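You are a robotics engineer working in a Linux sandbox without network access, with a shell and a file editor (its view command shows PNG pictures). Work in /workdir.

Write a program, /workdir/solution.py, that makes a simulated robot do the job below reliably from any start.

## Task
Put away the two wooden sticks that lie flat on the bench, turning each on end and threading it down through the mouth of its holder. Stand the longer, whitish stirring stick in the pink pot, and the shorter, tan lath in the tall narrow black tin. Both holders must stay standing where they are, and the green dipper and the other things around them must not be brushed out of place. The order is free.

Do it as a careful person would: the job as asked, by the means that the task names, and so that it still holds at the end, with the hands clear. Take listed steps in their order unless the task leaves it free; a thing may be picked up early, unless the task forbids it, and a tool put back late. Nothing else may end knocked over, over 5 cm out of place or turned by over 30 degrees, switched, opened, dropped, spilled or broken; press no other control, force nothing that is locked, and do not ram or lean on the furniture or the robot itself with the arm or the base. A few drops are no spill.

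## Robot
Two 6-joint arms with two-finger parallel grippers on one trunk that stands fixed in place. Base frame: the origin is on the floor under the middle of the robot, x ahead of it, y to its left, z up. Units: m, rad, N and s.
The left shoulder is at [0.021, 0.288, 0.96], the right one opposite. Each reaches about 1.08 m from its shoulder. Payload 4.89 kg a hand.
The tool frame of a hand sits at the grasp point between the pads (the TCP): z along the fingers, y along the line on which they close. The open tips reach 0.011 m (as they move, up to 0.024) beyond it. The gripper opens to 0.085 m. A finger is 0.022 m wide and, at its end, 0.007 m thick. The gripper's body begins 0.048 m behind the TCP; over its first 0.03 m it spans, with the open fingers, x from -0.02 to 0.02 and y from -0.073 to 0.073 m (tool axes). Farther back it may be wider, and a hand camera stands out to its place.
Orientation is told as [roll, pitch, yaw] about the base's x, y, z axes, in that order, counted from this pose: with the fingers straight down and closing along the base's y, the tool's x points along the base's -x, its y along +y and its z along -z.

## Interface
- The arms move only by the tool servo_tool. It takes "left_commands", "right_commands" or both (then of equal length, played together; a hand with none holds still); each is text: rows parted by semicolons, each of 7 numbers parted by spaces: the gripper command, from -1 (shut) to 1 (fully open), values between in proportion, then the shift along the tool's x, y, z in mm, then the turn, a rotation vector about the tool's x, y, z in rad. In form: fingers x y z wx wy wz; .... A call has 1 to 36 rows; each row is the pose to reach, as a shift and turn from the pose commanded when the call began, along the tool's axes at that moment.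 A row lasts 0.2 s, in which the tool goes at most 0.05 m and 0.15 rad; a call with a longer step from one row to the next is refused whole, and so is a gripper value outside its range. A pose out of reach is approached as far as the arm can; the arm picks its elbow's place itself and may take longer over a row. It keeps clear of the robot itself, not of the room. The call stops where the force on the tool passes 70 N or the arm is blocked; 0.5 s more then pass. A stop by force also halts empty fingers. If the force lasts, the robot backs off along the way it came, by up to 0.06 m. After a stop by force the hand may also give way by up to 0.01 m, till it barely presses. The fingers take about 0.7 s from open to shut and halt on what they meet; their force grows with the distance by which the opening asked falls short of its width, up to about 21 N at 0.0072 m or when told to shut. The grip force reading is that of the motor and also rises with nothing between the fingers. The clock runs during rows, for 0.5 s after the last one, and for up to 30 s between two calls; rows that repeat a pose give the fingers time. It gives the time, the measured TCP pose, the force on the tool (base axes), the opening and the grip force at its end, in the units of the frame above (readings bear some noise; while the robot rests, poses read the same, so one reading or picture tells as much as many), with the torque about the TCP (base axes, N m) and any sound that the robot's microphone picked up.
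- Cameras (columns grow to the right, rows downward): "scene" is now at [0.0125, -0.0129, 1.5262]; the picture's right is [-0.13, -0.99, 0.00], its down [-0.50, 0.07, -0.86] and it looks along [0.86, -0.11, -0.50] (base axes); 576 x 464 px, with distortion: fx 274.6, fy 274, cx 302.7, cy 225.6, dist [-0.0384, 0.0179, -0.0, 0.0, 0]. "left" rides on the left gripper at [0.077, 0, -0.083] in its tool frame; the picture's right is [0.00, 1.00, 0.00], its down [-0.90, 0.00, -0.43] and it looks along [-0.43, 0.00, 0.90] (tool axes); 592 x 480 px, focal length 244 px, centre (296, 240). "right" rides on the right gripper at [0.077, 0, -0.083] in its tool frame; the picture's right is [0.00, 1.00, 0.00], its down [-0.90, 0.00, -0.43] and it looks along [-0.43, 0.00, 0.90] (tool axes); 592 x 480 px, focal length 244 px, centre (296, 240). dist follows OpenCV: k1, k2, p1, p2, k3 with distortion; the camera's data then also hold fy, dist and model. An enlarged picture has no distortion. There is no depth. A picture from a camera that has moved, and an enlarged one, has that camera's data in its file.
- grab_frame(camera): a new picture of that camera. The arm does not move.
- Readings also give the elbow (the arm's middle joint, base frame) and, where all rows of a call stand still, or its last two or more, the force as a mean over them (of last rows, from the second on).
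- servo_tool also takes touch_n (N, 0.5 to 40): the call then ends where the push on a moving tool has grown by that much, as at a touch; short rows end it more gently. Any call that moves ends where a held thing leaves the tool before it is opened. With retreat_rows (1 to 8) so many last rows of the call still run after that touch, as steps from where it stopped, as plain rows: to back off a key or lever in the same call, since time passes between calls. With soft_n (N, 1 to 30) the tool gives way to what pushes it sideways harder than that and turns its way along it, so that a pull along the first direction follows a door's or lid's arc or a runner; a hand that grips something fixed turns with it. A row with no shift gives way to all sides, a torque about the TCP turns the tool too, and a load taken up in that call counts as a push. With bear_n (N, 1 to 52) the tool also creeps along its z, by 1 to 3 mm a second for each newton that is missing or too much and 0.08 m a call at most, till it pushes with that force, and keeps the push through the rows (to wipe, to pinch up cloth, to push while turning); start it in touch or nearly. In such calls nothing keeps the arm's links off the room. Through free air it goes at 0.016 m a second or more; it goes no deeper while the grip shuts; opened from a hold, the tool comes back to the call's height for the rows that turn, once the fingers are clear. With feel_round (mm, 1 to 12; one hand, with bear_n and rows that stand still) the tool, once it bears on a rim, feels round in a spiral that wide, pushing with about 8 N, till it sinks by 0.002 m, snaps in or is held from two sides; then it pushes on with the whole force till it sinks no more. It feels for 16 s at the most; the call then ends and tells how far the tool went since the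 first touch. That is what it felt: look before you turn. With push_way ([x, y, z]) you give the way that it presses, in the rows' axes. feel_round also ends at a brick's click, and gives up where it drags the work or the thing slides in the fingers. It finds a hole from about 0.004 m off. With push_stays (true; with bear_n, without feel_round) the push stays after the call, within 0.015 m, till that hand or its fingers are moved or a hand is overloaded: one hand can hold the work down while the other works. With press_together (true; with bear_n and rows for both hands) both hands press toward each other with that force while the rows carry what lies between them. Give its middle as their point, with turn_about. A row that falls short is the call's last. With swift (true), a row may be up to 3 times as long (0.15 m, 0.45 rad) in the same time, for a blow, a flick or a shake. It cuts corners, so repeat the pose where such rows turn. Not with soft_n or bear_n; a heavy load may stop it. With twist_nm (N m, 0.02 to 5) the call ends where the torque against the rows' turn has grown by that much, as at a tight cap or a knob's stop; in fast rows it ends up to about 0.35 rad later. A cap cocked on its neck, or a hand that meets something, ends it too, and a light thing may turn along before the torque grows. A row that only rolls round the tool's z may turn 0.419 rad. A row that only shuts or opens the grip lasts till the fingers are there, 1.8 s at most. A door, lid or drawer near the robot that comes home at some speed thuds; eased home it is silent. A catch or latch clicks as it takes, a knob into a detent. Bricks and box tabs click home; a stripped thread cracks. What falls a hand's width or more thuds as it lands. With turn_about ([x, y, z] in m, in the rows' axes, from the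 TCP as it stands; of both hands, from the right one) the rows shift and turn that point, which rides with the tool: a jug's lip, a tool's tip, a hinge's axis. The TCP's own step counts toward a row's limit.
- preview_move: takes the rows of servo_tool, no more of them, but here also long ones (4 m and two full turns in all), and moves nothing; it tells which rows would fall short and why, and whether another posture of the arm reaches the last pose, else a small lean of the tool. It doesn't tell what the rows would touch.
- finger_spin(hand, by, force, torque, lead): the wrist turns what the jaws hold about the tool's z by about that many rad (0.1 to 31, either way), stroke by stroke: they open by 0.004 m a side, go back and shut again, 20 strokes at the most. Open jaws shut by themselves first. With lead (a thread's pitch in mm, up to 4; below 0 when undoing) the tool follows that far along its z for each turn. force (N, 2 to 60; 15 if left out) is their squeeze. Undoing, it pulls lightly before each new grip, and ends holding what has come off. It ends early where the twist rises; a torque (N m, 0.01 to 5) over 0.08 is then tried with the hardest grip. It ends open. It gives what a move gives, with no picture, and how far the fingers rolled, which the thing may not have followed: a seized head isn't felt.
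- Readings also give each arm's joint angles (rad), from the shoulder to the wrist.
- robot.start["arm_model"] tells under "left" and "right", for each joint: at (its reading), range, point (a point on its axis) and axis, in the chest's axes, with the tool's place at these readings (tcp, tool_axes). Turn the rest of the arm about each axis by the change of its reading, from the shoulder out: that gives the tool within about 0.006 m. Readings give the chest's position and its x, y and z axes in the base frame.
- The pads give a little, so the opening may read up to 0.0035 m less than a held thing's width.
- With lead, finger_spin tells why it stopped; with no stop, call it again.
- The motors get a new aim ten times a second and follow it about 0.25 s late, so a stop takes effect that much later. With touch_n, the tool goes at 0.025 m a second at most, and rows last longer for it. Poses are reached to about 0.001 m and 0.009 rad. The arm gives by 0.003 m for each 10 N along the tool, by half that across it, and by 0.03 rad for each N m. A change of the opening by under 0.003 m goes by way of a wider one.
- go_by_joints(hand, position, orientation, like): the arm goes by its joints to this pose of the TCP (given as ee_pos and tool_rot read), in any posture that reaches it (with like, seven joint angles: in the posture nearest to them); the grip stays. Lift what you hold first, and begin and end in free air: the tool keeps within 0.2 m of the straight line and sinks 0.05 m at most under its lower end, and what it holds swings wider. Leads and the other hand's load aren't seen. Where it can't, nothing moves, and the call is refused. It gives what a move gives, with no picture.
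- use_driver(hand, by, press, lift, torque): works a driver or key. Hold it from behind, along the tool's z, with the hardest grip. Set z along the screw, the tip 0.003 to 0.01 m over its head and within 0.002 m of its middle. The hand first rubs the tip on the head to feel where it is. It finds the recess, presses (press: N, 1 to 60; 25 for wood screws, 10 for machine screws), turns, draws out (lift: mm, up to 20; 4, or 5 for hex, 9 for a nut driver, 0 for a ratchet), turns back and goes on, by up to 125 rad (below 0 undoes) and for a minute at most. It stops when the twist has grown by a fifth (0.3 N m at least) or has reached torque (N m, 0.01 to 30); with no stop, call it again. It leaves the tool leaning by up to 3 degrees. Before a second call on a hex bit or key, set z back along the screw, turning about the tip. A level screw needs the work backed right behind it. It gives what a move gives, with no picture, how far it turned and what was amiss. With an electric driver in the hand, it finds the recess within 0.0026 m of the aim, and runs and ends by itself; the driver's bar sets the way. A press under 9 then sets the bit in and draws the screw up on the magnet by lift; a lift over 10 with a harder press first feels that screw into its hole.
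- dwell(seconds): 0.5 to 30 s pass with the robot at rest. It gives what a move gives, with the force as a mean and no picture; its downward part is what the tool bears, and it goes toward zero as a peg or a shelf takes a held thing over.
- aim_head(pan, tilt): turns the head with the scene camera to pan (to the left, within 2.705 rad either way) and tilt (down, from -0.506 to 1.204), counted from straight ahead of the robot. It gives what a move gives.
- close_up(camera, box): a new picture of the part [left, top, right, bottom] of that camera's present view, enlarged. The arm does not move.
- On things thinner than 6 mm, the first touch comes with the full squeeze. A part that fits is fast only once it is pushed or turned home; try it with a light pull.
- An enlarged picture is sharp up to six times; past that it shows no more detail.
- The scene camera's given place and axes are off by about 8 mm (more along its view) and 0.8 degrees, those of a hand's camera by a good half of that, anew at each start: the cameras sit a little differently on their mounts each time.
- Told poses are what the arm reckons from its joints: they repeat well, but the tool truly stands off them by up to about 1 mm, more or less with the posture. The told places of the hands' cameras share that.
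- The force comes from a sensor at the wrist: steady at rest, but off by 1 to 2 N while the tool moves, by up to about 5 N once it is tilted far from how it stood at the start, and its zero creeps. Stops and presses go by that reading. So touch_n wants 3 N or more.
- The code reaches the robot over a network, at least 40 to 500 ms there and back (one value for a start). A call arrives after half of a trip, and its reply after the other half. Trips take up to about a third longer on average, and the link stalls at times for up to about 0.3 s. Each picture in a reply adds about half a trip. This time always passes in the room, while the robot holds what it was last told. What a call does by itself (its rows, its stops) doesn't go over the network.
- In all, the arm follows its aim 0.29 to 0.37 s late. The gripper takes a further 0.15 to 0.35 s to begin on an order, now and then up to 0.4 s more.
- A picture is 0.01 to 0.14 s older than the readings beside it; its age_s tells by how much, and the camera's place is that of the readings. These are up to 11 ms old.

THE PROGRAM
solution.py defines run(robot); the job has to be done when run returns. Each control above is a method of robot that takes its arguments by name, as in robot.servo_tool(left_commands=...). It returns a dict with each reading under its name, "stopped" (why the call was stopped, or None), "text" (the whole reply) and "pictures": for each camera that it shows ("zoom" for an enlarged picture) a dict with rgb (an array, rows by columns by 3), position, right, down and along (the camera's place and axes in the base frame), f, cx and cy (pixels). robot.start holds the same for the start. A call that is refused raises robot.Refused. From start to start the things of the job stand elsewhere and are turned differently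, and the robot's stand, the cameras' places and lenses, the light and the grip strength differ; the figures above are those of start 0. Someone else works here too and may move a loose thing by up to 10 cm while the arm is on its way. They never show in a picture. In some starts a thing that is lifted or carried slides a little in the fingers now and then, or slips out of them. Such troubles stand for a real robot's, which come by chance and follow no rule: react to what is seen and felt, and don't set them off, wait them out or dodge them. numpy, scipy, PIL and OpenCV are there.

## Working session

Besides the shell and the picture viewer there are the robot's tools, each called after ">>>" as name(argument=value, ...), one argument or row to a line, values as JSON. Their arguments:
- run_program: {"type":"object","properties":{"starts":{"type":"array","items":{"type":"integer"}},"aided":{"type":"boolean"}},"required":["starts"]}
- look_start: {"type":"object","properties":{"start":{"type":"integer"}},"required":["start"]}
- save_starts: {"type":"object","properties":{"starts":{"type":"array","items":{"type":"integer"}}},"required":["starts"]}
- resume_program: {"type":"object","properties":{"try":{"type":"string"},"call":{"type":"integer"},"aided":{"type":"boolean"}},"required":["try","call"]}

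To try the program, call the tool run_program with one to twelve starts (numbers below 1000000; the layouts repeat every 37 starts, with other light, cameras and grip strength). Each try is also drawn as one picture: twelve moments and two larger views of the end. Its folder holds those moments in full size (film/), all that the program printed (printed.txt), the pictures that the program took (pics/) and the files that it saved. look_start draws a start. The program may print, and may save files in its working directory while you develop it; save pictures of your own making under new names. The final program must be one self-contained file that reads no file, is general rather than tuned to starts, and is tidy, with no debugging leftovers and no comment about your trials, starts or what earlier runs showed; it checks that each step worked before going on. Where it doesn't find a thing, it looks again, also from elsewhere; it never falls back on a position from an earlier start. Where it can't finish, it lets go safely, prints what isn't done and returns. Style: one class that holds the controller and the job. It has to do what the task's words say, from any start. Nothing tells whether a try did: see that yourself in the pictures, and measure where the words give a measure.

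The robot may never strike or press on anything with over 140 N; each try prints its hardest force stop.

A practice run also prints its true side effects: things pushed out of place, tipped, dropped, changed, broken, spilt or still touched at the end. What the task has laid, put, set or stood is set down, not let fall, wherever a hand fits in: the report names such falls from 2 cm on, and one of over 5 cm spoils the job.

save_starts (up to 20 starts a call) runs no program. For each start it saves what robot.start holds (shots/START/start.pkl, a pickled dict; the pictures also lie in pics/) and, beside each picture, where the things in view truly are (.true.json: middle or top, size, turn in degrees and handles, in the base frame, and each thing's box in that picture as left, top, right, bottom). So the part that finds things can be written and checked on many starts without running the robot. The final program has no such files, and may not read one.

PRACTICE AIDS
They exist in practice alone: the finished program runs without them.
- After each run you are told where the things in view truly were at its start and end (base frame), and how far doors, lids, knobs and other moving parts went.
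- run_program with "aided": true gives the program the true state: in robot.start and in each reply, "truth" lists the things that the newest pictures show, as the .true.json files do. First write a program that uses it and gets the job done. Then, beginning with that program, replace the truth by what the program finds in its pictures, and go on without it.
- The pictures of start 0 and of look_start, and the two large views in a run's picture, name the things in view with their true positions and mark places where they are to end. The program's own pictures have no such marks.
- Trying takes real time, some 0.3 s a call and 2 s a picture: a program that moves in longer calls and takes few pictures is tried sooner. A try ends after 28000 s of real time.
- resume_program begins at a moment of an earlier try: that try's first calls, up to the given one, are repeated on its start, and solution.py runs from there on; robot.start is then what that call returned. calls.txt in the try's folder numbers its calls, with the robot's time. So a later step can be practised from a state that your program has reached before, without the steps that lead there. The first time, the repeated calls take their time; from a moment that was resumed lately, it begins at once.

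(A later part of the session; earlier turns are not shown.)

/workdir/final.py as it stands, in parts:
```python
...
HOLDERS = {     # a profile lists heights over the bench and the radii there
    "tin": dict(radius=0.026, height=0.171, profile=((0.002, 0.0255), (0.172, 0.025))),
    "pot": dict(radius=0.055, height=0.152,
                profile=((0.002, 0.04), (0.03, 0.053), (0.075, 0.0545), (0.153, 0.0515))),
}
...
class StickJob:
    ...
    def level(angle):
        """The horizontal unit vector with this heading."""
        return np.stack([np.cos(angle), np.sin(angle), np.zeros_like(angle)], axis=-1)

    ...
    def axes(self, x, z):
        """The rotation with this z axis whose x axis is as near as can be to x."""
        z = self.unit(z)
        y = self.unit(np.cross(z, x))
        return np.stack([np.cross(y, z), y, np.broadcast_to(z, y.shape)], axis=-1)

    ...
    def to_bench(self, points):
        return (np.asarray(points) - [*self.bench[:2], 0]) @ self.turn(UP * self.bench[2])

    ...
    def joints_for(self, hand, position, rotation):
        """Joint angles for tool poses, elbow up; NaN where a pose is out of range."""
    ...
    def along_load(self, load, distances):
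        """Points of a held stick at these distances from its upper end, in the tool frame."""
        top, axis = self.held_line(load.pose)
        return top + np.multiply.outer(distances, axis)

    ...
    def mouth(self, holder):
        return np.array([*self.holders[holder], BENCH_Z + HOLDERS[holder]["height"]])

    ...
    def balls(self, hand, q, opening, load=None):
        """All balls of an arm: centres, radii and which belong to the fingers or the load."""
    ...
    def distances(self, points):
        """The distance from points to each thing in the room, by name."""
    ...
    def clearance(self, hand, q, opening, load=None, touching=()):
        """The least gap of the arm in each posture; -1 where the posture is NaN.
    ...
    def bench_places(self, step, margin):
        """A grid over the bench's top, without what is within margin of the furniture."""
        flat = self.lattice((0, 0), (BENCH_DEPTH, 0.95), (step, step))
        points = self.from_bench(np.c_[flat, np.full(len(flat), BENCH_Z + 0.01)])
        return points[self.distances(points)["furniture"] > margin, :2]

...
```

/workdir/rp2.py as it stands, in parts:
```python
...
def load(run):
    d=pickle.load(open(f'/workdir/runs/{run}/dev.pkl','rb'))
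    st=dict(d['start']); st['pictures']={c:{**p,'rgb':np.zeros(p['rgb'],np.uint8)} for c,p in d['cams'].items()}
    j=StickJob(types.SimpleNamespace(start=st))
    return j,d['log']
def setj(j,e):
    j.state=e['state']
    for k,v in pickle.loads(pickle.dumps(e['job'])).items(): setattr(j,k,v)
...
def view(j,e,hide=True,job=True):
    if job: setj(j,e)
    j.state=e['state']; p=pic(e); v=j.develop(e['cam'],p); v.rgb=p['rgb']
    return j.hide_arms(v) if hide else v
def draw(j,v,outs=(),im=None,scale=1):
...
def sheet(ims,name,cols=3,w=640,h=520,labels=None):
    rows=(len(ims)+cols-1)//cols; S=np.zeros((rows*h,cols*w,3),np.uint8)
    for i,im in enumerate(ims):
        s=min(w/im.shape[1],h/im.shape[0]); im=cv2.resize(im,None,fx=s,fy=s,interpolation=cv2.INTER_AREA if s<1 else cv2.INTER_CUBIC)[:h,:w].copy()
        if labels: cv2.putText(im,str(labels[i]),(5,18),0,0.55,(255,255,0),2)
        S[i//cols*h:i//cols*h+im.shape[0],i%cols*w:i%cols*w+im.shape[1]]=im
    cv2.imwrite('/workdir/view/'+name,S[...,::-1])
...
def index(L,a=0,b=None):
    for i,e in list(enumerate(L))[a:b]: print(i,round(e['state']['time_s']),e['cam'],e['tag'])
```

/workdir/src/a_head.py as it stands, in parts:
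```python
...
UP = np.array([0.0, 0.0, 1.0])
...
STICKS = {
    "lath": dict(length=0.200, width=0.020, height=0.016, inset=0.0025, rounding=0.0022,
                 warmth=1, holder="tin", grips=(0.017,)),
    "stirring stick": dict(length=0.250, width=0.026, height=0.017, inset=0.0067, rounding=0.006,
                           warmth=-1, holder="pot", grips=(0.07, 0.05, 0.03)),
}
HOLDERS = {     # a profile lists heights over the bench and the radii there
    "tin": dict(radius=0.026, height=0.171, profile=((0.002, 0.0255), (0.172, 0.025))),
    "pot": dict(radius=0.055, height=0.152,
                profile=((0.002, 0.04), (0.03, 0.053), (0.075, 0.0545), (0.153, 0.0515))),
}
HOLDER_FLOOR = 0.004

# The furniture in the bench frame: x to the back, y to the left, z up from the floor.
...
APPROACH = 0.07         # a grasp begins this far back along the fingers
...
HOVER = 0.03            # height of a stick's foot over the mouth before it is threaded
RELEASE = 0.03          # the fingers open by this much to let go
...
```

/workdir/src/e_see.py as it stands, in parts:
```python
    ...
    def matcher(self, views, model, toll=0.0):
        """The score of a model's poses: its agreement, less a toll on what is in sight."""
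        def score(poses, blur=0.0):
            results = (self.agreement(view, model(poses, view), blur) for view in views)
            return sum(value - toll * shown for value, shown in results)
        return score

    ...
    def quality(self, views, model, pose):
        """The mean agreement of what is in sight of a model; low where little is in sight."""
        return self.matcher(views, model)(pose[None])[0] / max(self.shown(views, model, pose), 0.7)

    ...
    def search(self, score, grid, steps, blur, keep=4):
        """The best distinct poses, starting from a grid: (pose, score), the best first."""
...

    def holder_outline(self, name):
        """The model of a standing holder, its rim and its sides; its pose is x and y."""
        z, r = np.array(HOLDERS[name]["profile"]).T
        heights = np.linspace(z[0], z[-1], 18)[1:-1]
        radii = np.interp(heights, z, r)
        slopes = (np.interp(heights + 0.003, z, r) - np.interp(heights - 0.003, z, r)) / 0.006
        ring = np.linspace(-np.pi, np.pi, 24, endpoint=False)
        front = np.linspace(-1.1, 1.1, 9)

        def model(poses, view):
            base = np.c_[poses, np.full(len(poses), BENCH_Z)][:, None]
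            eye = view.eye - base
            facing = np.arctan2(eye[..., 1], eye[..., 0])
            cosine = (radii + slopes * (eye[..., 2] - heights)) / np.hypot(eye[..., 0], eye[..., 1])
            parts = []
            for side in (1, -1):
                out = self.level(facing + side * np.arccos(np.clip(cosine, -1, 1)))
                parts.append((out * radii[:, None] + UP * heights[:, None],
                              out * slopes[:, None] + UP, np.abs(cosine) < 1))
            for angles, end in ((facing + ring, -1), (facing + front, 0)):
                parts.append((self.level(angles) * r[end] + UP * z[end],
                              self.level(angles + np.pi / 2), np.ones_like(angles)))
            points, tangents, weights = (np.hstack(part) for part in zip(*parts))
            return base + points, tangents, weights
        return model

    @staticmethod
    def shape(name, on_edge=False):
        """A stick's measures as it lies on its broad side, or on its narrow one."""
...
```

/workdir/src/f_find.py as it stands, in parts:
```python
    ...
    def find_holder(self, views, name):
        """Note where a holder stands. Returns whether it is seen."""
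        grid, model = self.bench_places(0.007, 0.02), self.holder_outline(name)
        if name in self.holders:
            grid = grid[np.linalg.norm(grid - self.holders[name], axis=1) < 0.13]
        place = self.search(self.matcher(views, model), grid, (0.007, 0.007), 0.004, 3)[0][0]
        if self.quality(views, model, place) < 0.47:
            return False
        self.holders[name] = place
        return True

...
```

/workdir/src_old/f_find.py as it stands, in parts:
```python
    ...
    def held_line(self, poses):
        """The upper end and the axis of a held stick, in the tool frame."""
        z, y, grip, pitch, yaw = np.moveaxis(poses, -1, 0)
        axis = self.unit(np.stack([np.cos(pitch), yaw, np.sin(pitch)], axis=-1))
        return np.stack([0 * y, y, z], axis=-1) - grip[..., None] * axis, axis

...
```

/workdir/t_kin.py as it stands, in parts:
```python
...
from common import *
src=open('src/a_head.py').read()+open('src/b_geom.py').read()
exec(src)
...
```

View /workdir/view/a.png

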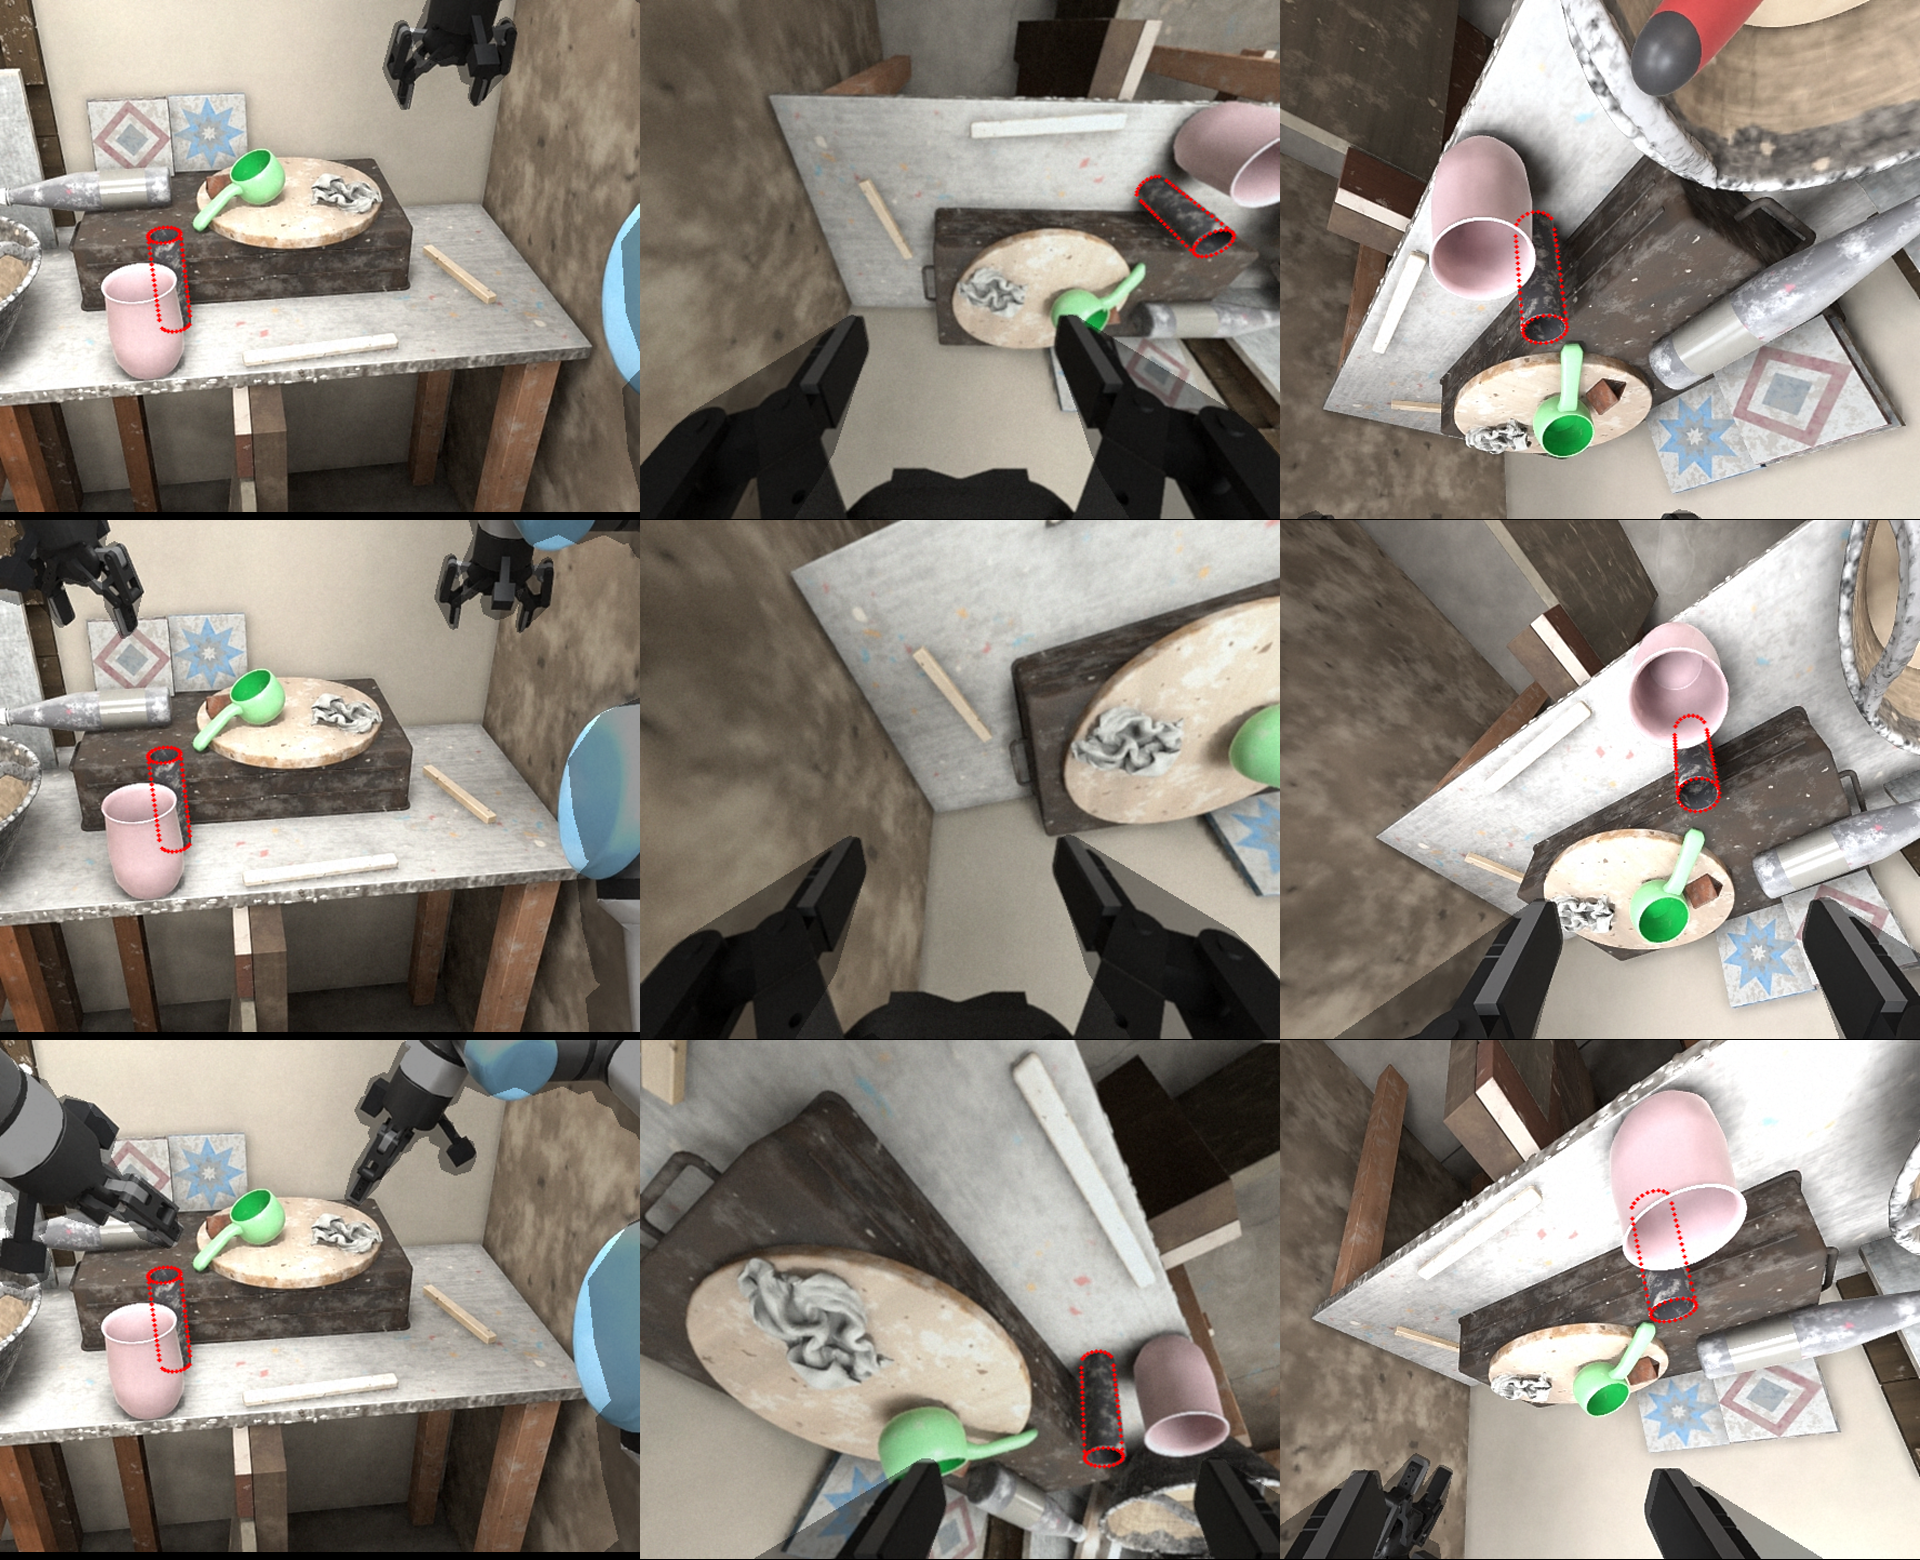

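```bash
cd /workdir && python3 - <<'EOF'
import re
p='src/e_see.py'; s=open(p).read()
old='''            points, tangents, weights = (np.hstack(part) for part in zip(*parts))
            return base + points, tangents, weights
'''
new='''            points, tangents, weights = (np.hstack(part) for part in zip(*parts))
            points = base + points
            for other in self.holders.keys() - {name}:
                points[self.is_behind(other, view.eye, points)] = view.eye + view.axes[:, 0]
            return points, tangents, weights
'''
assert old in s
s=s.replace(old,new)
old='''    def holder_outline(self, name):
        """The model of a standing holder, its rim and its sides; its pose is x and y."""
'''
new='''    def is_behind(self, holder, eye, points):
        """Whether the lines of sight to these points pass through a holder."""
        rays, (x, y, top) = points - eye, self.mouth(holder) - eye
        lengths = np.hypot(rays[..., 0], rays[..., 1]) + 1e-9
        ahead = (rays[..., 0] * x + rays[..., 1] * y) / lengths
        inside = HOLDERS[holder]["radius"] ** 2 - (x * x + y * y - ahead ** 2)
        exits = (ahead + np.sqrt(np.abs(inside))) / lengths
        return (inside > 0) & (exits > 0) & (exits < 1) & (exits * rays[..., 2] < top)

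    def holder_outline(self, name):
        """The model of a standing holder, its rim and its sides; its pose is x and y.

        What the other holder hides of it is moved out of the picture.
        """
'''
assert old in s
s=s.replace(old,new)
open(p,'w').write(s)
EOF
cat > t21.py <<'EOF'
from rp2 import *
runs=sorted(r[5:] for r in glob.glob('runs/01[1-9]*'))[int(sys.argv[1])::2]
for r in runs:
    j,L=load(r); n=0
    for i,e in enumerate(L):
        if e['cam']=='scene' and e['tag'].endswith('survey overview') and n<3:
            n+=1
            vs=[view(j,L[k]) for k in (i,i+1,i+2)]
            j.holders={}; o=f'{r} {i:3d} '
            for name in ('pot','tin'):
                grid,m=j.bench_places(0.007,0.02),j.holder_outline(name)
                f=j.search(j.matcher(vs,m),grid,(0.007,0.007),0.004,3)
                p=f[0][0]
                g2=grid[np.linalg.norm(grid-p,axis=1)>0.04]
                f2=[x for x in j.search(j.matcher(vs,m),g2,(0.007,0.007),0.004,5) if np.linalg.norm(x[0]-p)>0.02][0]
                o+=f'| {name} {p} v{f[0][1]:.2f} q{j.quality(vs,m,p):.2f} false v{f2[1]:.2f} q{j.quality(vs,m,f2[0]):.2f} '
                j.holders[name]=p
            print(o,flush=True)
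EOF
export OMP_NUM_THREADS=1 OPENBLAS_NUM_THREADS=1; python3 t21.py 0 > a.txt & python3 t21.py 1 > b.txt; wait; cat a.txt b.txt | sort
```

```text
011_start1036   8 | pot [0.7729 0.1518] v2.17 q0.79 false v0.61 q0.20 | tin [0.7139 0.0315] v2.60 q0.87 false v0.66 q0.23 
011_start1036  26 | pot [0.7729 0.1518] v2.14 q0.77 false v0.57 q0.19 | tin [0.7135 0.0316] v2.43 q0.81 false v0.72 q0.26 
011_start1036  44 | pot [0.7729 0.1518] v2.03 q0.73 false v0.61 q0.20 | tin [0.714  0.0316] v2.38 q0.79 false v0.71 q0.25 
011_start1046   8 | pot [0.7499 0.1219] v2.12 q0.79 false v0.66 q0.22 | tin [ 0.7221 -0.0576] v2.70 q0.90 false v0.61 q0.25 
011_start1046  17 | pot [0.7502 0.1219] v2.10 q0.78 false v0.64 q0.21 | tin [ 0.7222 -0.0577] v2.69 q0.90 false v0.61 q0.24 
011_start1046  35 | pot [0.7501 0.1219] v2.04 q0.76 false v0.60 q0.20 | tin [ 0.722  -0.0576] v2.39 q0.80 false v0.61 q0.24 
012_start1099   8 | pot [0.7288 0.1879] v1.68 q0.67 false v0.47 q0.18 | tin [0.7157 0.076 ] v2.23 q0.80 false v0.63 q0.24 
012_start1099  17 | pot [0.7288 0.188 ] v1.68 q0.67 false v0.48 q0.18 | tin [0.7155 0.0759] v2.19 q0.79 false v0.63 q0.24 
012_start1099  29 | pot [0.7287 0.188 ] v1.70 q0.68 false v0.47 q0.18 | tin [0.7156 0.076 ] v2.21 q0.79 false v0.64 q0.24 
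012_start1100   8 | pot [0.7379 0.1749] v2.09 q0.83 false v0.51 q0.17 | tin [0.7599 0.0258] v2.27 q0.79 false v0.56 q0.20 
012_start1100  26 | pot [0.7378 0.1748] v2.10 q0.85 false v0.51 q0.18 | tin [0.7594 0.0255] v1.80 q0.63 false v0.50 q0.22 
012_start1100  44 | pot [0.7379 0.1748] v1.94 q0.78 false v0.55 q0.19 | tin [0.7595 0.0258] v1.83 q0.64 false v0.59 q0.24 
012_start1101   8 | pot [0.7403 0.1881] v1.93 q0.75 false v0.63 q0.24 | tin [ 0.7385 -0.0049] v2.31 q0.77 false v0.73 q0.24 
012_start1101  17 | pot [0.7404 0.1882] v1.91 q0.75 false v0.74 q0.25 | tin [ 0.7384 -0.0051] v2.31 q0.77 false v0.70 q0.23 
012_start1101  35 | pot [0.7402 0.1882] v1.97 q0.77 false v0.65 q0.25 | tin [ 0.7378 -0.0049] v1.97 q0.66 false v0.74 q0.27 
012_start1102   8 | pot [0.821  0.1273] v1.81 q0.67 false v0.78 q0.28 | tin [0.9217 0.0936] v1.35 q0.54 false v0.51 q0.21 
012_start1102  11 | pot [0.8219 0.1271] v1.40 q0.70 false v0.44 q0.22 | tin [0.9214 0.0934] v0.81 q0.57 false v0.58 q0.24 
012_start1102  14 | pot [0.8198 0.1267] v2.19 q0.73 false v0.86 q0.29 | tin [0.9177 0.0912] v1.03 q0.46 false v0.51 q0.17 
012_start1103   8 | pot [0.8294 0.1509] v2.13 q0.83 false v0.52 q0.17 | tin [ 0.7558 -0.0703] v2.59 q0.86 false v0.66 q0.22 
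012_start1103  17 | pot [0.8294 0.1508] v2.10 q0.82 false v0.50 q0.17 | tin [ 0.7559 -0.0705] v2.58 q0.86 false v0.65 q0.22 
012_start1103  35 | pot [0.8292 0.151 ] v2.05 q0.80 false v0.48 q0.16 | tin [ 0.7554 -0.0704] v2.40 q0.80 false v0.68 q0.23 
012_start1104   8 | pot [0.8144 0.1739] v1.91 q0.71 false v0.60 q0.21 | tin [0.7555 0.0034] v2.49 q0.83 false v0.82 q0.27 
012_start1104  17 | pot [0.8144 0.174 ] v1.94 q0.72 false v0.62 q0.22 | tin [0.7555 0.0034] v2.50 q0.83 false v0.78 q0.26 
012_start1104  35 | pot [0.8143 0.1738] v1.88 q0.69 false v0.62 q0.22 | tin [0.7551 0.0031] v2.26 q0.75 false v0.77 q0.26 
012_start1105   8 | pot [0.7699 0.0882] v1.69 q0.66 false v0.63 q0.21 | tin [ 0.7136 -0.1647] v2.52 q0.84 false v0.64 q0.21 
012_start1105  20 | pot [0.7698 0.0881] v1.75 q0.68 false v0.64 q0.21 | tin [ 0.7136 -0.1648] v2.52 q0.84 false v0.61 q0.20 
012_start1105  29 | pot [0.7699 0.0881] v1.73 q0.68 false v0.61 q0.20 | tin [ 0.7135 -0.1646] v2.50 q0.83 false v0.63 q0.21 
012_start1106   8 | pot [0.739  0.1692] v1.92 q0.73 false v0.51 q0.17 | tin [0.7584 0.0205] v2.41 q0.84 false v0.56 q0.22 
012_start1106  17 | pot [0.739  0.1692] v1.94 q0.74 false v0.61 q0.23 | tin [0.7584 0.0205] v2.39 q0.84 false v0.60 q0.21 
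012_start1106  26 | pot [0.739  0.1691] v1.97 q0.74 false v0.63 q0.24 | tin [0.7585 0.0207] v2.40 q0.84 false v0.61 q0.22 
012_start1107   8 | pot [0.7913 0.1806] v2.48 q0.89 false v0.67 q0.23 | tin [0.7152 0.0309] v2.66 q0.89 false v0.66 q0.24 
012_start1107  17 | pot [0.7912 0.1805] v2.52 q0.91 false v0.67 q0.23 | tin [0.715  0.0308] v2.64 q0.88 false v0.68 q0.24 
012_start1107  35 | pot [0.7912 0.1805] v2.51 q0.91 false v0.65 q0.22 | tin [0.7149 0.031 ] v2.34 q0.78 false v0.80 q0.30 
012_start1108   8 | pot [0.7373 0.1005] v1.91 q0.70 false v0.58 q0.19 | tin [ 0.7201 -0.0054] v2.33 q0.84 false v0.63 q0.24 
012_start1108  17 | pot [0.7373 0.1005] v1.94 q0.71 false v0.58 q0.21 | tin [ 0.72   -0.0055] v2.33 q0.84 false v0.61 q0.23 
012_start1108  29 | pot [0.7375 0.1006] v1.92 q0.70 false v0.61 q0.20 | tin [ 0.7203 -0.0055] v2.33 q0.84 false v0.61 q0.23 
012_start1109   8 | pot [0.7456 0.1613] v2.04 q0.76 false v0.55 q0.20 | tin [0.7898 0.0403] v2.02 q0.75 false v0.59 q0.21 
012_start1109  17 | pot [0.7456 0.1613] v2.01 q0.75 false v0.54 q0.20 | tin [0.7897 0.0399] v2.04 q0.76 false v0.58 q0.20 
012_start1109  29 | pot [0.7456 0.1613] v2.08 q0.78 false v0.55 q0.20 | tin [0.79 0.04] v2.03 q0.75 false v0.58 q0.20 
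012_start1119   8 | pot [0.4428 0.5831] v1.98 q0.74 false v0.65 q0.22 | tin [0.548  0.5234] v2.22 q0.79 false v0.55 q0.18 
012_start1119  17 | pot [0.443  0.5831] v1.96 q0.73 false v0.63 q0.21 | tin [0.5482 0.5236] v2.23 q0.79 false v0.57 q0.19 
012_start1119  35 | pot [0.4429 0.5831] v1.96 q0.73 false v0.64 q0.21 | tin [0.548  0.5235] v1.78 q0.63 false v0.51 q0.18 
```

```bash
cd /workdir && python3 - <<'EOF'
p='src/a_head.py'; s=open(p).read()
old=s[s.index('    "tin": dict(radius'):s.index('}\nHOLDER_FLOOR')]
new='''    "pot": dict(radius=0.055, height=0.152,
                profile=((0.002, 0.04), (0.03, 0.053), (0.075, 0.0545), (0.153, 0.0515))),
    "tin": dict(radius=0.026, height=0.171, profile=((0.002, 0.0255), (0.172, 0.025))),
'''
s=s.replace(old,new); open(p,'w').write(s)
p='src/f_find.py'; s=open(p).read()
s=s.replace('place) < 0.47','place) < 0.38'); open(p,'w').write(s)
EOF
grep -v "^[0-9]*   " runs/012_start1119/notes.txt | head -40; cat > t22.py <<'EOF'
from rp2 import *
j,L=load('012_start1119'); index(L,36,54)
def detail(j,load):
    hand, holder = load.hand, STICKS[load.name]["holder"]
    mouth = j.mouth(holder)
    an=np.arange(-180, 180, 10.0)
    across = j.level(np.radians(an))
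    in_tool = j.axes(np.array([0.0, 1.0, 0.0]), j.held_line(load.pose)[1])
    rotation = j.axes(across, -UP) @ in_tool.T
    foot = rotation @ j.along_load(load, load.length)
    high = mouth + UP * HOVER - foot
    low = high - UP * (HOVER + HOLDERS[holder]["height"] - HOLDER_FLOOR)
    away = low - APPROACH * rotation[..., 2]
    for k in range(36):
        o=''
        for p,ld,w,t in ((high[k],load,load.width,(holder,'bench')),(low[k],load,load.width,(holder,'bench')),(away[k],None,load.width+RELEASE,(holder,))):
            q=j.joints_for(hand,p,rotation[k])
            if np.isnan(q).any(): o+=' | IK'; continue
            c,r,iw=j.balls(hand,q,w,ld)
            d={n:(np.where(iw,1,d)-r).min() if n in t else (d-r).min() for n,d in j.distances(c).items()}
            n=min(d,key=d.get)
            o+=f' | {n} {d[n]*1000:.0f} all {j.clearance(hand,q[None],w,ld,t)[0]*1000:.0f}'
        z=rotation[k][:,2]
        if 'all' in o: print(f'{np.degrees(np.arctan2(z[1],z[0])-j.bench[2]):.0f}',o)
for i,e in enumerate(L):
    if e['job']['load'] is not None and e['job']['load'].name[0]=='s' and 'inspect' in e['tag']:
        setj(j,e); print(i,j.load, j.to_bench(j.mouth('pot')), j.to_bench(j.mouth('tin'))); detail(j,j.load); j.load.pose=np.array([ 0.019,-0.001,0.073,0.236,-0.004]); detail(j,j.load); break
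EOF
python3 t22.py
```

```text
26 SURVEY
26 DRAG lath left [-0.066  0.036  0.   ]
65 SURVEY
76 PICK lath left [0.02  0.    0.017 0.26  0.   ]
141 LOWER True [-0.     0.     0.003]
147 SURVEY
154 PICK stirring stick left [0.02 0.   0.07 0.26 0.  ]
191 SETBACK there is no room to thread the stirring stick
212 SURVEY
218 PICK stirring stick left [0.02 0.   0.07 0.26 0.  ]
243 SETBACK there is no room to thread the stirring stick
254 SURVEY
260 PICK stirring stick left [0.02 0.   0.07 0.26 0.  ]
297 SETBACK there is no room to thread the stirring stick
317 SURVEY
323 PICK stirring stick left [0.02 0.   0.07 0.26 0.  ]
359 SETBACK there is no room to thread the stirring stick
378 SURVEY
385 PICK stirring stick left [0.02 0.   0.07 0.26 0.  ]
421 SETBACK there is no room to thread the stirring stick
442 SURVEY
453 PICK stirring stick left [0.02 0.   0.07 0.26 0.  ]
486 SETBACK there is no room to thread the stirring stick
505 SURVEY
511 PICK stirring stick left [0.02 0.   0.07 0.26 0.  ]
548 SETBACK there is no room to thread the stirring stick
567 SURVEY
573 PICK stirring stick left [0.02 0.   0.07 0.26 0.  ]
610 SETBACK there is no room to thread the stirring stick
629 SURVEY
635 PICK stirring stick left [0.02 0.   0.07 0.26 0.  ]
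673 SETBACK there is no room to thread the stirring stick
692 SURVEY
699 PICK stirring stick left [0.02 0.   0.07 0.26 0.  ]
734 SETBACK there is no room to thread the stirring stick
753 SURVEY
760 PICK stirring stick left [0.02 0.   0.07 0.26 0.  ]
796 SETBACK there is no room to thread the stirring stick
816 SURVEY
822 PICK stirring stick left [0.02 0.   0.07 0.26 0.  ]
36 154 right run survey survey overview
37 154 left run survey survey overview
38 166 scene pick_up reach confirm overview
39 166 right pick_up reach confirm overview
40 166 left pick_up reach confirm overview
41 173 scene pick_up reach confirm overview
42 173 right pick_up reach confirm overview
43 173 left pick_up reach confirm overview
44 180 scene run advance pick_up pick_up
45 180 right run advance pick_up pick_up
46 180 left run advance pick_up pick_up
47 191 scene run advance thread inspect
48 191 right run advance thread inspect
49 191 left run advance thread inspect
50 218 scene run survey survey overview
51 218 right run survey survey overview
52 218 left run survey survey overview
53 229 scene pick_up reach confirm overview
47 namespace(hand='left', name='stirring stick', length=0.25, width=0.026, height=0.017, pose=array([ 0.0178, -0.0006,  0.0701,  0.258 , -0.0071])) [0.0473 0.7267 1.002 ] [0.0796 0.6102 1.021 ]
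65  | IK | IK | tin -3 all -3
75  | bench 40 all 40 | tin -14 all -14 | tin -11 all -11
85  | bench 40 all 40 | tin -22 all -22 | tin -11 all -11
95  | bench 40 all 40 | tin -26 all -26 | tin -11 all -11
105  | bench 40 all 40 | tin -42 all -42 | tin -5 all -5
115  | bench 40 all 40 | tin -30 all -30 | tin -11 all -11
125  | bench 40 all 40 | tin -22 all -22 | furniture -16 all -16
-125  | furniture -8 all -8 | furniture -51 all -51 | IK
-115  | furniture 21 all 21 | furniture -61 all -61 | furniture -65 all -65
-105  | bench 40 all 40 | furniture -61 all -61 | furniture -79 all -79
-95  | bench 40 all 40 | furniture -61 all -61 | furniture -80 all -80
-85  | bench 40 all 40 | furniture -61 all -61 | furniture -68 all -68
-75  | bench 40 all 40 | furniture -53 all -53 | furniture -49 all -49
-65  | bench 40 all 40 | furniture -49 all -49 | furniture -43 all -43
-55  | IK | IK | furniture -19 all -19
-45  | IK | IK | furniture 6 all 6
-25  | bench 40 all 34 | IK | IK
-15  | bench 40 all 40 | IK | IK
-5  | bench 40 all 40 | IK | IK
5  | bench 40 all 40 | IK | IK
15  | bench 40 all 40 | IK | bench 40 all 40
25  | bench 40 all 40 | pot 22 all 22 | bench 40 all 40
35  | bench 40 all 40 | pot 22 all 22 | IK
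65  | IK | IK | tin -2 all -2
75  | bench 40 all 40 | tin -16 all -16 | tin -13 all -13
85  | bench 40 all 40 | tin -27 all -27 | tin -16 all -16
95  | bench 40 all 40 | tin -32 all -32 | tin -16 all -16
105  | bench 40 all 40 | tin -42 all -42 | tin -6 all -6
115  | bench 40 all 40 | tin -32 all -32 | tin -16 all -16
125  | bench 40 all 40 | furniture -28 all -28 | IK
-125  | furniture -17 all -17 | furniture -56 all -56 | IK
-115  | furniture 16 all 16 | furniture -68 all -68 | furniture -65 all -65
-105  | bench 40 all 40 | furniture -68 all -68 | furniture -79 all -79
-95  | bench 40 all 40 | furniture -68 all -68 | furniture -80 all -80
-85  | bench 40 all 40 | furniture -68 all -68 | furniture -68 all -68
-75  | bench 40 all 40 | furniture -56 all -56 | furniture -56 all -56
-65  | bench 40 all 40 | furniture -50 all -50 | furniture -51 all -51
-55  | IK | IK | furniture -20 all -20
-45  | IK | IK | furniture 5 all 5
-25  | bench 40 all 33 | IK | IK
-15  | bench 40 all 40 | IK | IK
-5  | bench 40 all 40 | IK | IK
5  | bench 40 all 40 | IK | IK
15  | bench 40 all 40 | IK | IK
25  | bench 40 all 40 | IK | bench 40 all 40
35  | bench 40 all 40 | pot 18 all 18 | IK
```

View /workdir/runs/012_start1119/film.png

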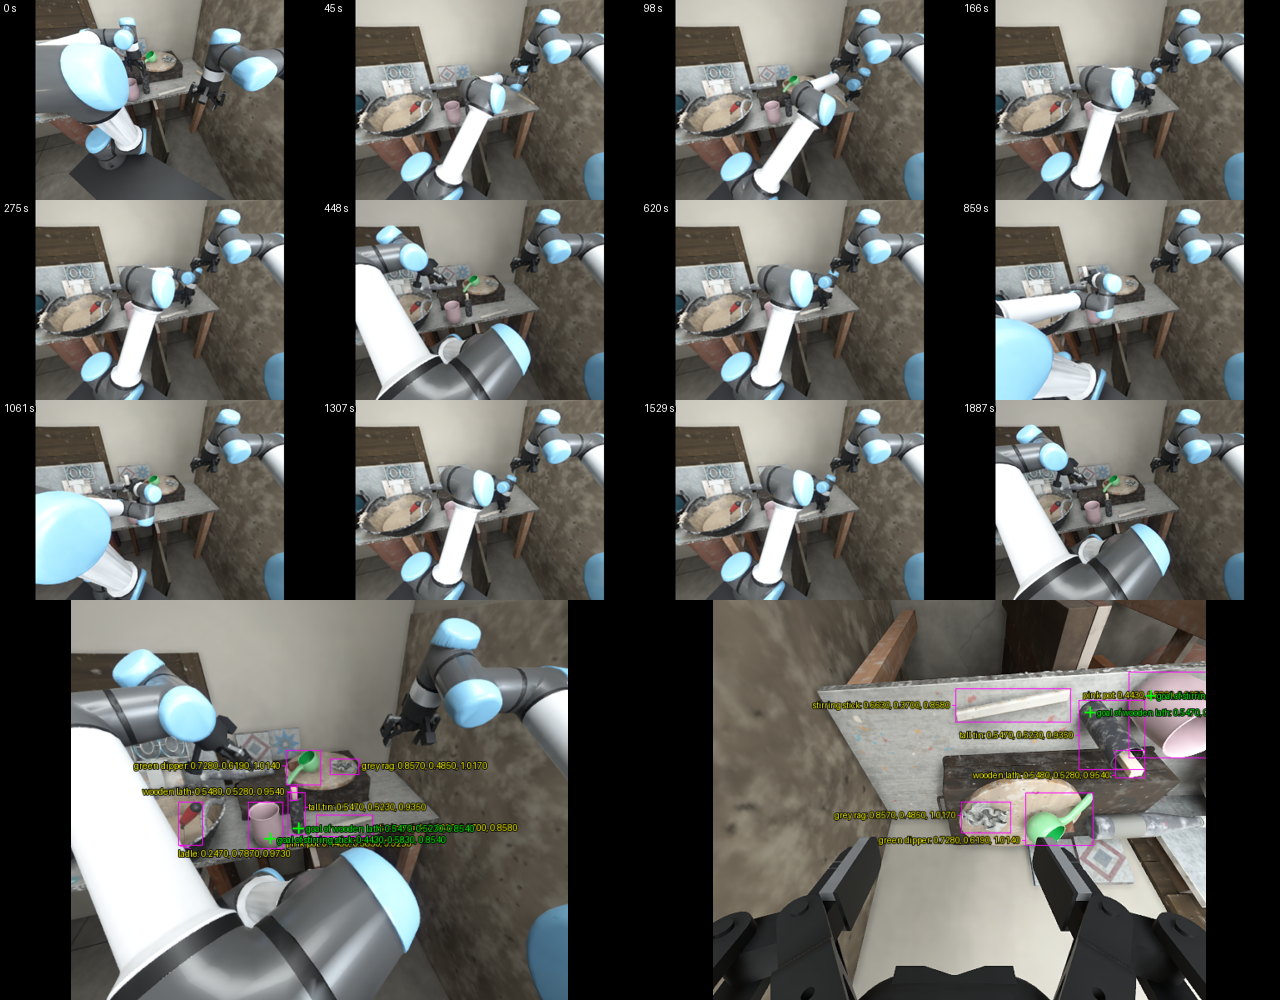

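```bash
cd /workdir && grep -v "q holder\|q standi" runs/012_start1108/notes.txt | head -90; cat > t23.py <<'EOF'
from rp2 import *
j,L=load('012_start1108')
sv=[i for i,e in enumerate(L) if e['cam']=='scene' and e['tag'].endswith('survey overview')]
print(sv)
ims=[draw(j,view(j,L[i+k])) for i in sv[:7] for k in (0,1)]
sheet(ims[:12],'a.png',cols=4,w=480,h=400,labels=[f"{L[i]['state']['time_s']:.0f}" for i in sv[:7] for k in (0,1)])
EOF
python3 t23.py
```

```text
13   q bench_ 0.81 [ 0.675 -0.627 -0.001]
26 SURVEY
26   lying [('lath', array([ 0.985, -0.472,  0.135]), 0.92, 0.02), ('stir', array([ 0.835, -0.175,  1.55 ]), 1.14, 0.026)]
26 PICK lath right [0.024 0.    0.017 0.26  0.   ]
46   lying [('lath', array([ 0.983, -0.47 ,  0.138]), 0.43, 0.02), ('stir', array([ 0.834, -0.177,  1.554]), 0.53, 0.026)]
54   lying [('lath', array([ 0.984, -0.47 ,  0.134]), 0.09, 0.02), ('stir', array([ 0.834, -0.177,  1.553]), 0.61, 0.026)]
62 SETBACK the lath is not in the fingers
66 SURVEY
76   lying [('lath', array([ 0.981, -0.477,  0.109]), 0.91, 0.02), ('stir', array([ 0.834, -0.175,  1.549]), 1.18, 0.026)]
76 PICK lath right [0.024 0.    0.017 0.26  0.   ]
93   lying [('lath', array([ 0.979, -0.475,  0.117]), 0.27, 0.02), ('stir', array([ 0.834, -0.177,  1.547]), 0.39, 0.026)]
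102   lying [('stir', array([ 0.834, -0.177,  1.553]), 0.5, 0.026)]
109   load False [0.024 0.    0.017 0.26  0.   ] q [[0.26, 0.02, 0.08], [0.48, 0.65, 0.92]] w 0.0207
115   stop right stopped in row 10 (right hand): the held thing lef [ 0.882 -0.496  0.936] [0.6, -0.1, 0.9]
115 SETBACK the right arm was stopped in row 10 (right hand): the held thing left the tool; the commanded pose is now the measured one
115 SURVEY
126   lying [('lath', array([ 0.976, -0.496,  3.115]), 1.22, 0.02), ('stir', array([ 0.832, -0.175,  1.551]), 1.21, 0.017)]
126 PICK lath right [0.024 0.    0.017 0.26  0.   ]
144   lying [('lath', array([ 0.974, -0.495,  3.115]), 0.37, 0.02), ('stir', array([ 0.834, -0.177,  1.551]), 0.57, 0.026)]
152   lying [('lath', array([ 1.001, -0.437,  3.112]), 0.13, 0.02), ('stir', array([ 0.834, -0.177,  1.552]), 0.61, 0.026)]
152 SETBACK the lath has been moved
158 SURVEY
169   lying [('lath', array([ 1.011, -0.439, -0.032]), 0.81, 0.02), ('stir', array([ 0.832, -0.175,  1.548]), 1.27, 0.017)]
169 DRAG stirring stick right [-0.13   0.003  0.   ]
182   lying [('stir', array([ 0.833, -0.177,  1.534]), 0.64, 0.026)]
191   stop right stopped in row 5 (right hand): the force on the to [ 0.822 -0.251  0.888] [1.0, 0.5, 2.3]
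191   lying [('stir', array([ 0.833, -0.176,  1.542]), 0.22, 0.026)]
202 SURVEY
208   lying [('lath', array([ 1.01 , -0.439, -0.036]), 0.83, 0.02), ('stir', array([ 0.833, -0.175,  1.54 ]), 1.21, 0.026)]
208 DRAG stirring stick right [-0.13   0.004  0.   ]
221   lying [('stir', array([ 0.832, -0.174,  1.521]), 0.43, 0.026)]
229   stop right stopped in row 6 (right hand): the force on the to [ 0.827 -0.249  0.888] [0.6, 0.4, 1.1]
229   lying [('stir', array([ 0.832, -0.176,  1.532]), 0.32, 0.026)]
240 SURVEY
246   lying [('lath', array([ 1.011, -0.438, -0.029]), 0.85, 0.02), ('stir', array([ 0.827, -0.175,  1.497]), 1.15, 0.026)]
246 DRAG stirring stick right [-0.13  0.01  0.  ]
259   lying [('stir', array([ 0.827, -0.176,  1.493]), 0.2, 0.026)]
268   stop right stopped in row 6 (right hand): the force on the to [ 0.833 -0.25   0.885] [-0.1, 0.2, 0.5]
268   lying [('stir', array([ 0.826, -0.176,  1.483]), 0.26, 0.026)]
279 SURVEY
285   lying [('lath', array([ 1.011, -0.439, -0.03 ]), 0.84, 0.02), ('stir', array([ 0.72 , -0.165,  1.148]), 1.15, 0.026)]
285 PICK stirring stick right [0.017 0.    0.07  0.    0.   ]
296   lying [('stir', array([ 0.72 , -0.165,  1.154]), 0.72, 0.026)]
304   lying [('lath', array([ 0.713, -0.189,  1.146]), 0.57, 0.02)]
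312   load True [ 0.015  0.001  0.069 -0.008  0.012] q [[0.82, 0.39, 0.45], [0.87, 0.63, 0.73]] w 0.026
322   load True [0.016 0.    0.067 0.04  0.007] q [[0.37, 0.49, 0.48], [0.55, 0.67, 0.65]] w 0.026
329   load True [ 0.017  0.001  0.067  0.047 -0.   ] q [[0.19, 0.36, 0.5], [0.29, 0.52, 0.62]] w 0.026
339   stop right stopped in row 9 (right hand): the force on the to [0.72  0.099 1.04 ] [0.0, 0.1, 2.7]
339 LOWER True [-0.001 -0.002  0.002]
345 SURVEY
357   lying [('lath', array([ 1.009, -0.439,  3.107]), 0.83, 0.02)]
357 SETBACK no stick can be reached
357 SURVEY
357   lying [('lath', array([ 1.01 , -0.438,  3.113]), 0.82, 0.02)]
357 SETBACK no stick can be reached
357 SURVEY
357   lying [('lath', array([ 1.01 , -0.439, -0.036]), 0.82, 0.02)]
357 SETBACK no stick can be reached
357 SURVEY
357   lying [('lath', array([ 1.01 , -0.438, -0.027]), 0.83, 0.02)]
357 SETBACK no stick can be reached
357 SURVEY
357   lying [('lath', array([ 1.01 , -0.438,  3.115]), 0.82, 0.02)]
357 SETBACK no stick can be reached
357 SURVEY
357   lying [('lath', array([ 1.01 , -0.438,  3.114]), 0.82, 0.02)]
357 SETBACK no stick can be reached
357 SURVEY
357   lying [('lath', array([ 1.01 , -0.438,  3.114]), 0.84, 0.02)]
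357 SETBACK no stick can be reached
357 SURVEY
357   lying [('lath', array([ 1.01 , -0.438, -0.026]), 0.83, 0.02)]
357 SETBACK no stick can be reached
357 SURVEY
357   lying [('lath', array([ 1.01 , -0.438, -0.027]), 0.82, 0.02)]
357 SETBACK no stick can be reached
357 SURVEY
357   lying [('lath', array([ 1.01 , -0.438, -0.027]), 0.83, 0.02)]
357 SETBACK no stick can be reached
357 SURVEY
357   lying [('lath', array([ 1.01 , -0.438,  3.114]), 0.83, 0.02)]
357 SETBACK no stick can be reached
357 SURVEY
357   lying [('lath', array([ 1.01 , -0.438,  3.115]), 0.83, 0.02)]
357 SETBACK no stick can be reached
357 SURVEY
357   lying [('lath', array([ 1.01 , -0.439,  3.107]), 0.82, 0.02)]
357 SETBACK no stick can be reached
357 SURVEY
357   lying [('lath', array([ 1.01 , -0.438, -0.027]), 0.83, 0.02)]
[8, 17, 29, 38, 47, 56, 65, 83, 86, 89, 92, 95, 98, 101, 104, 107, 110, 113, 116, 119, 122, 125, 128, 131, 134, 137, 140, 143, 146, 149, 152]
```

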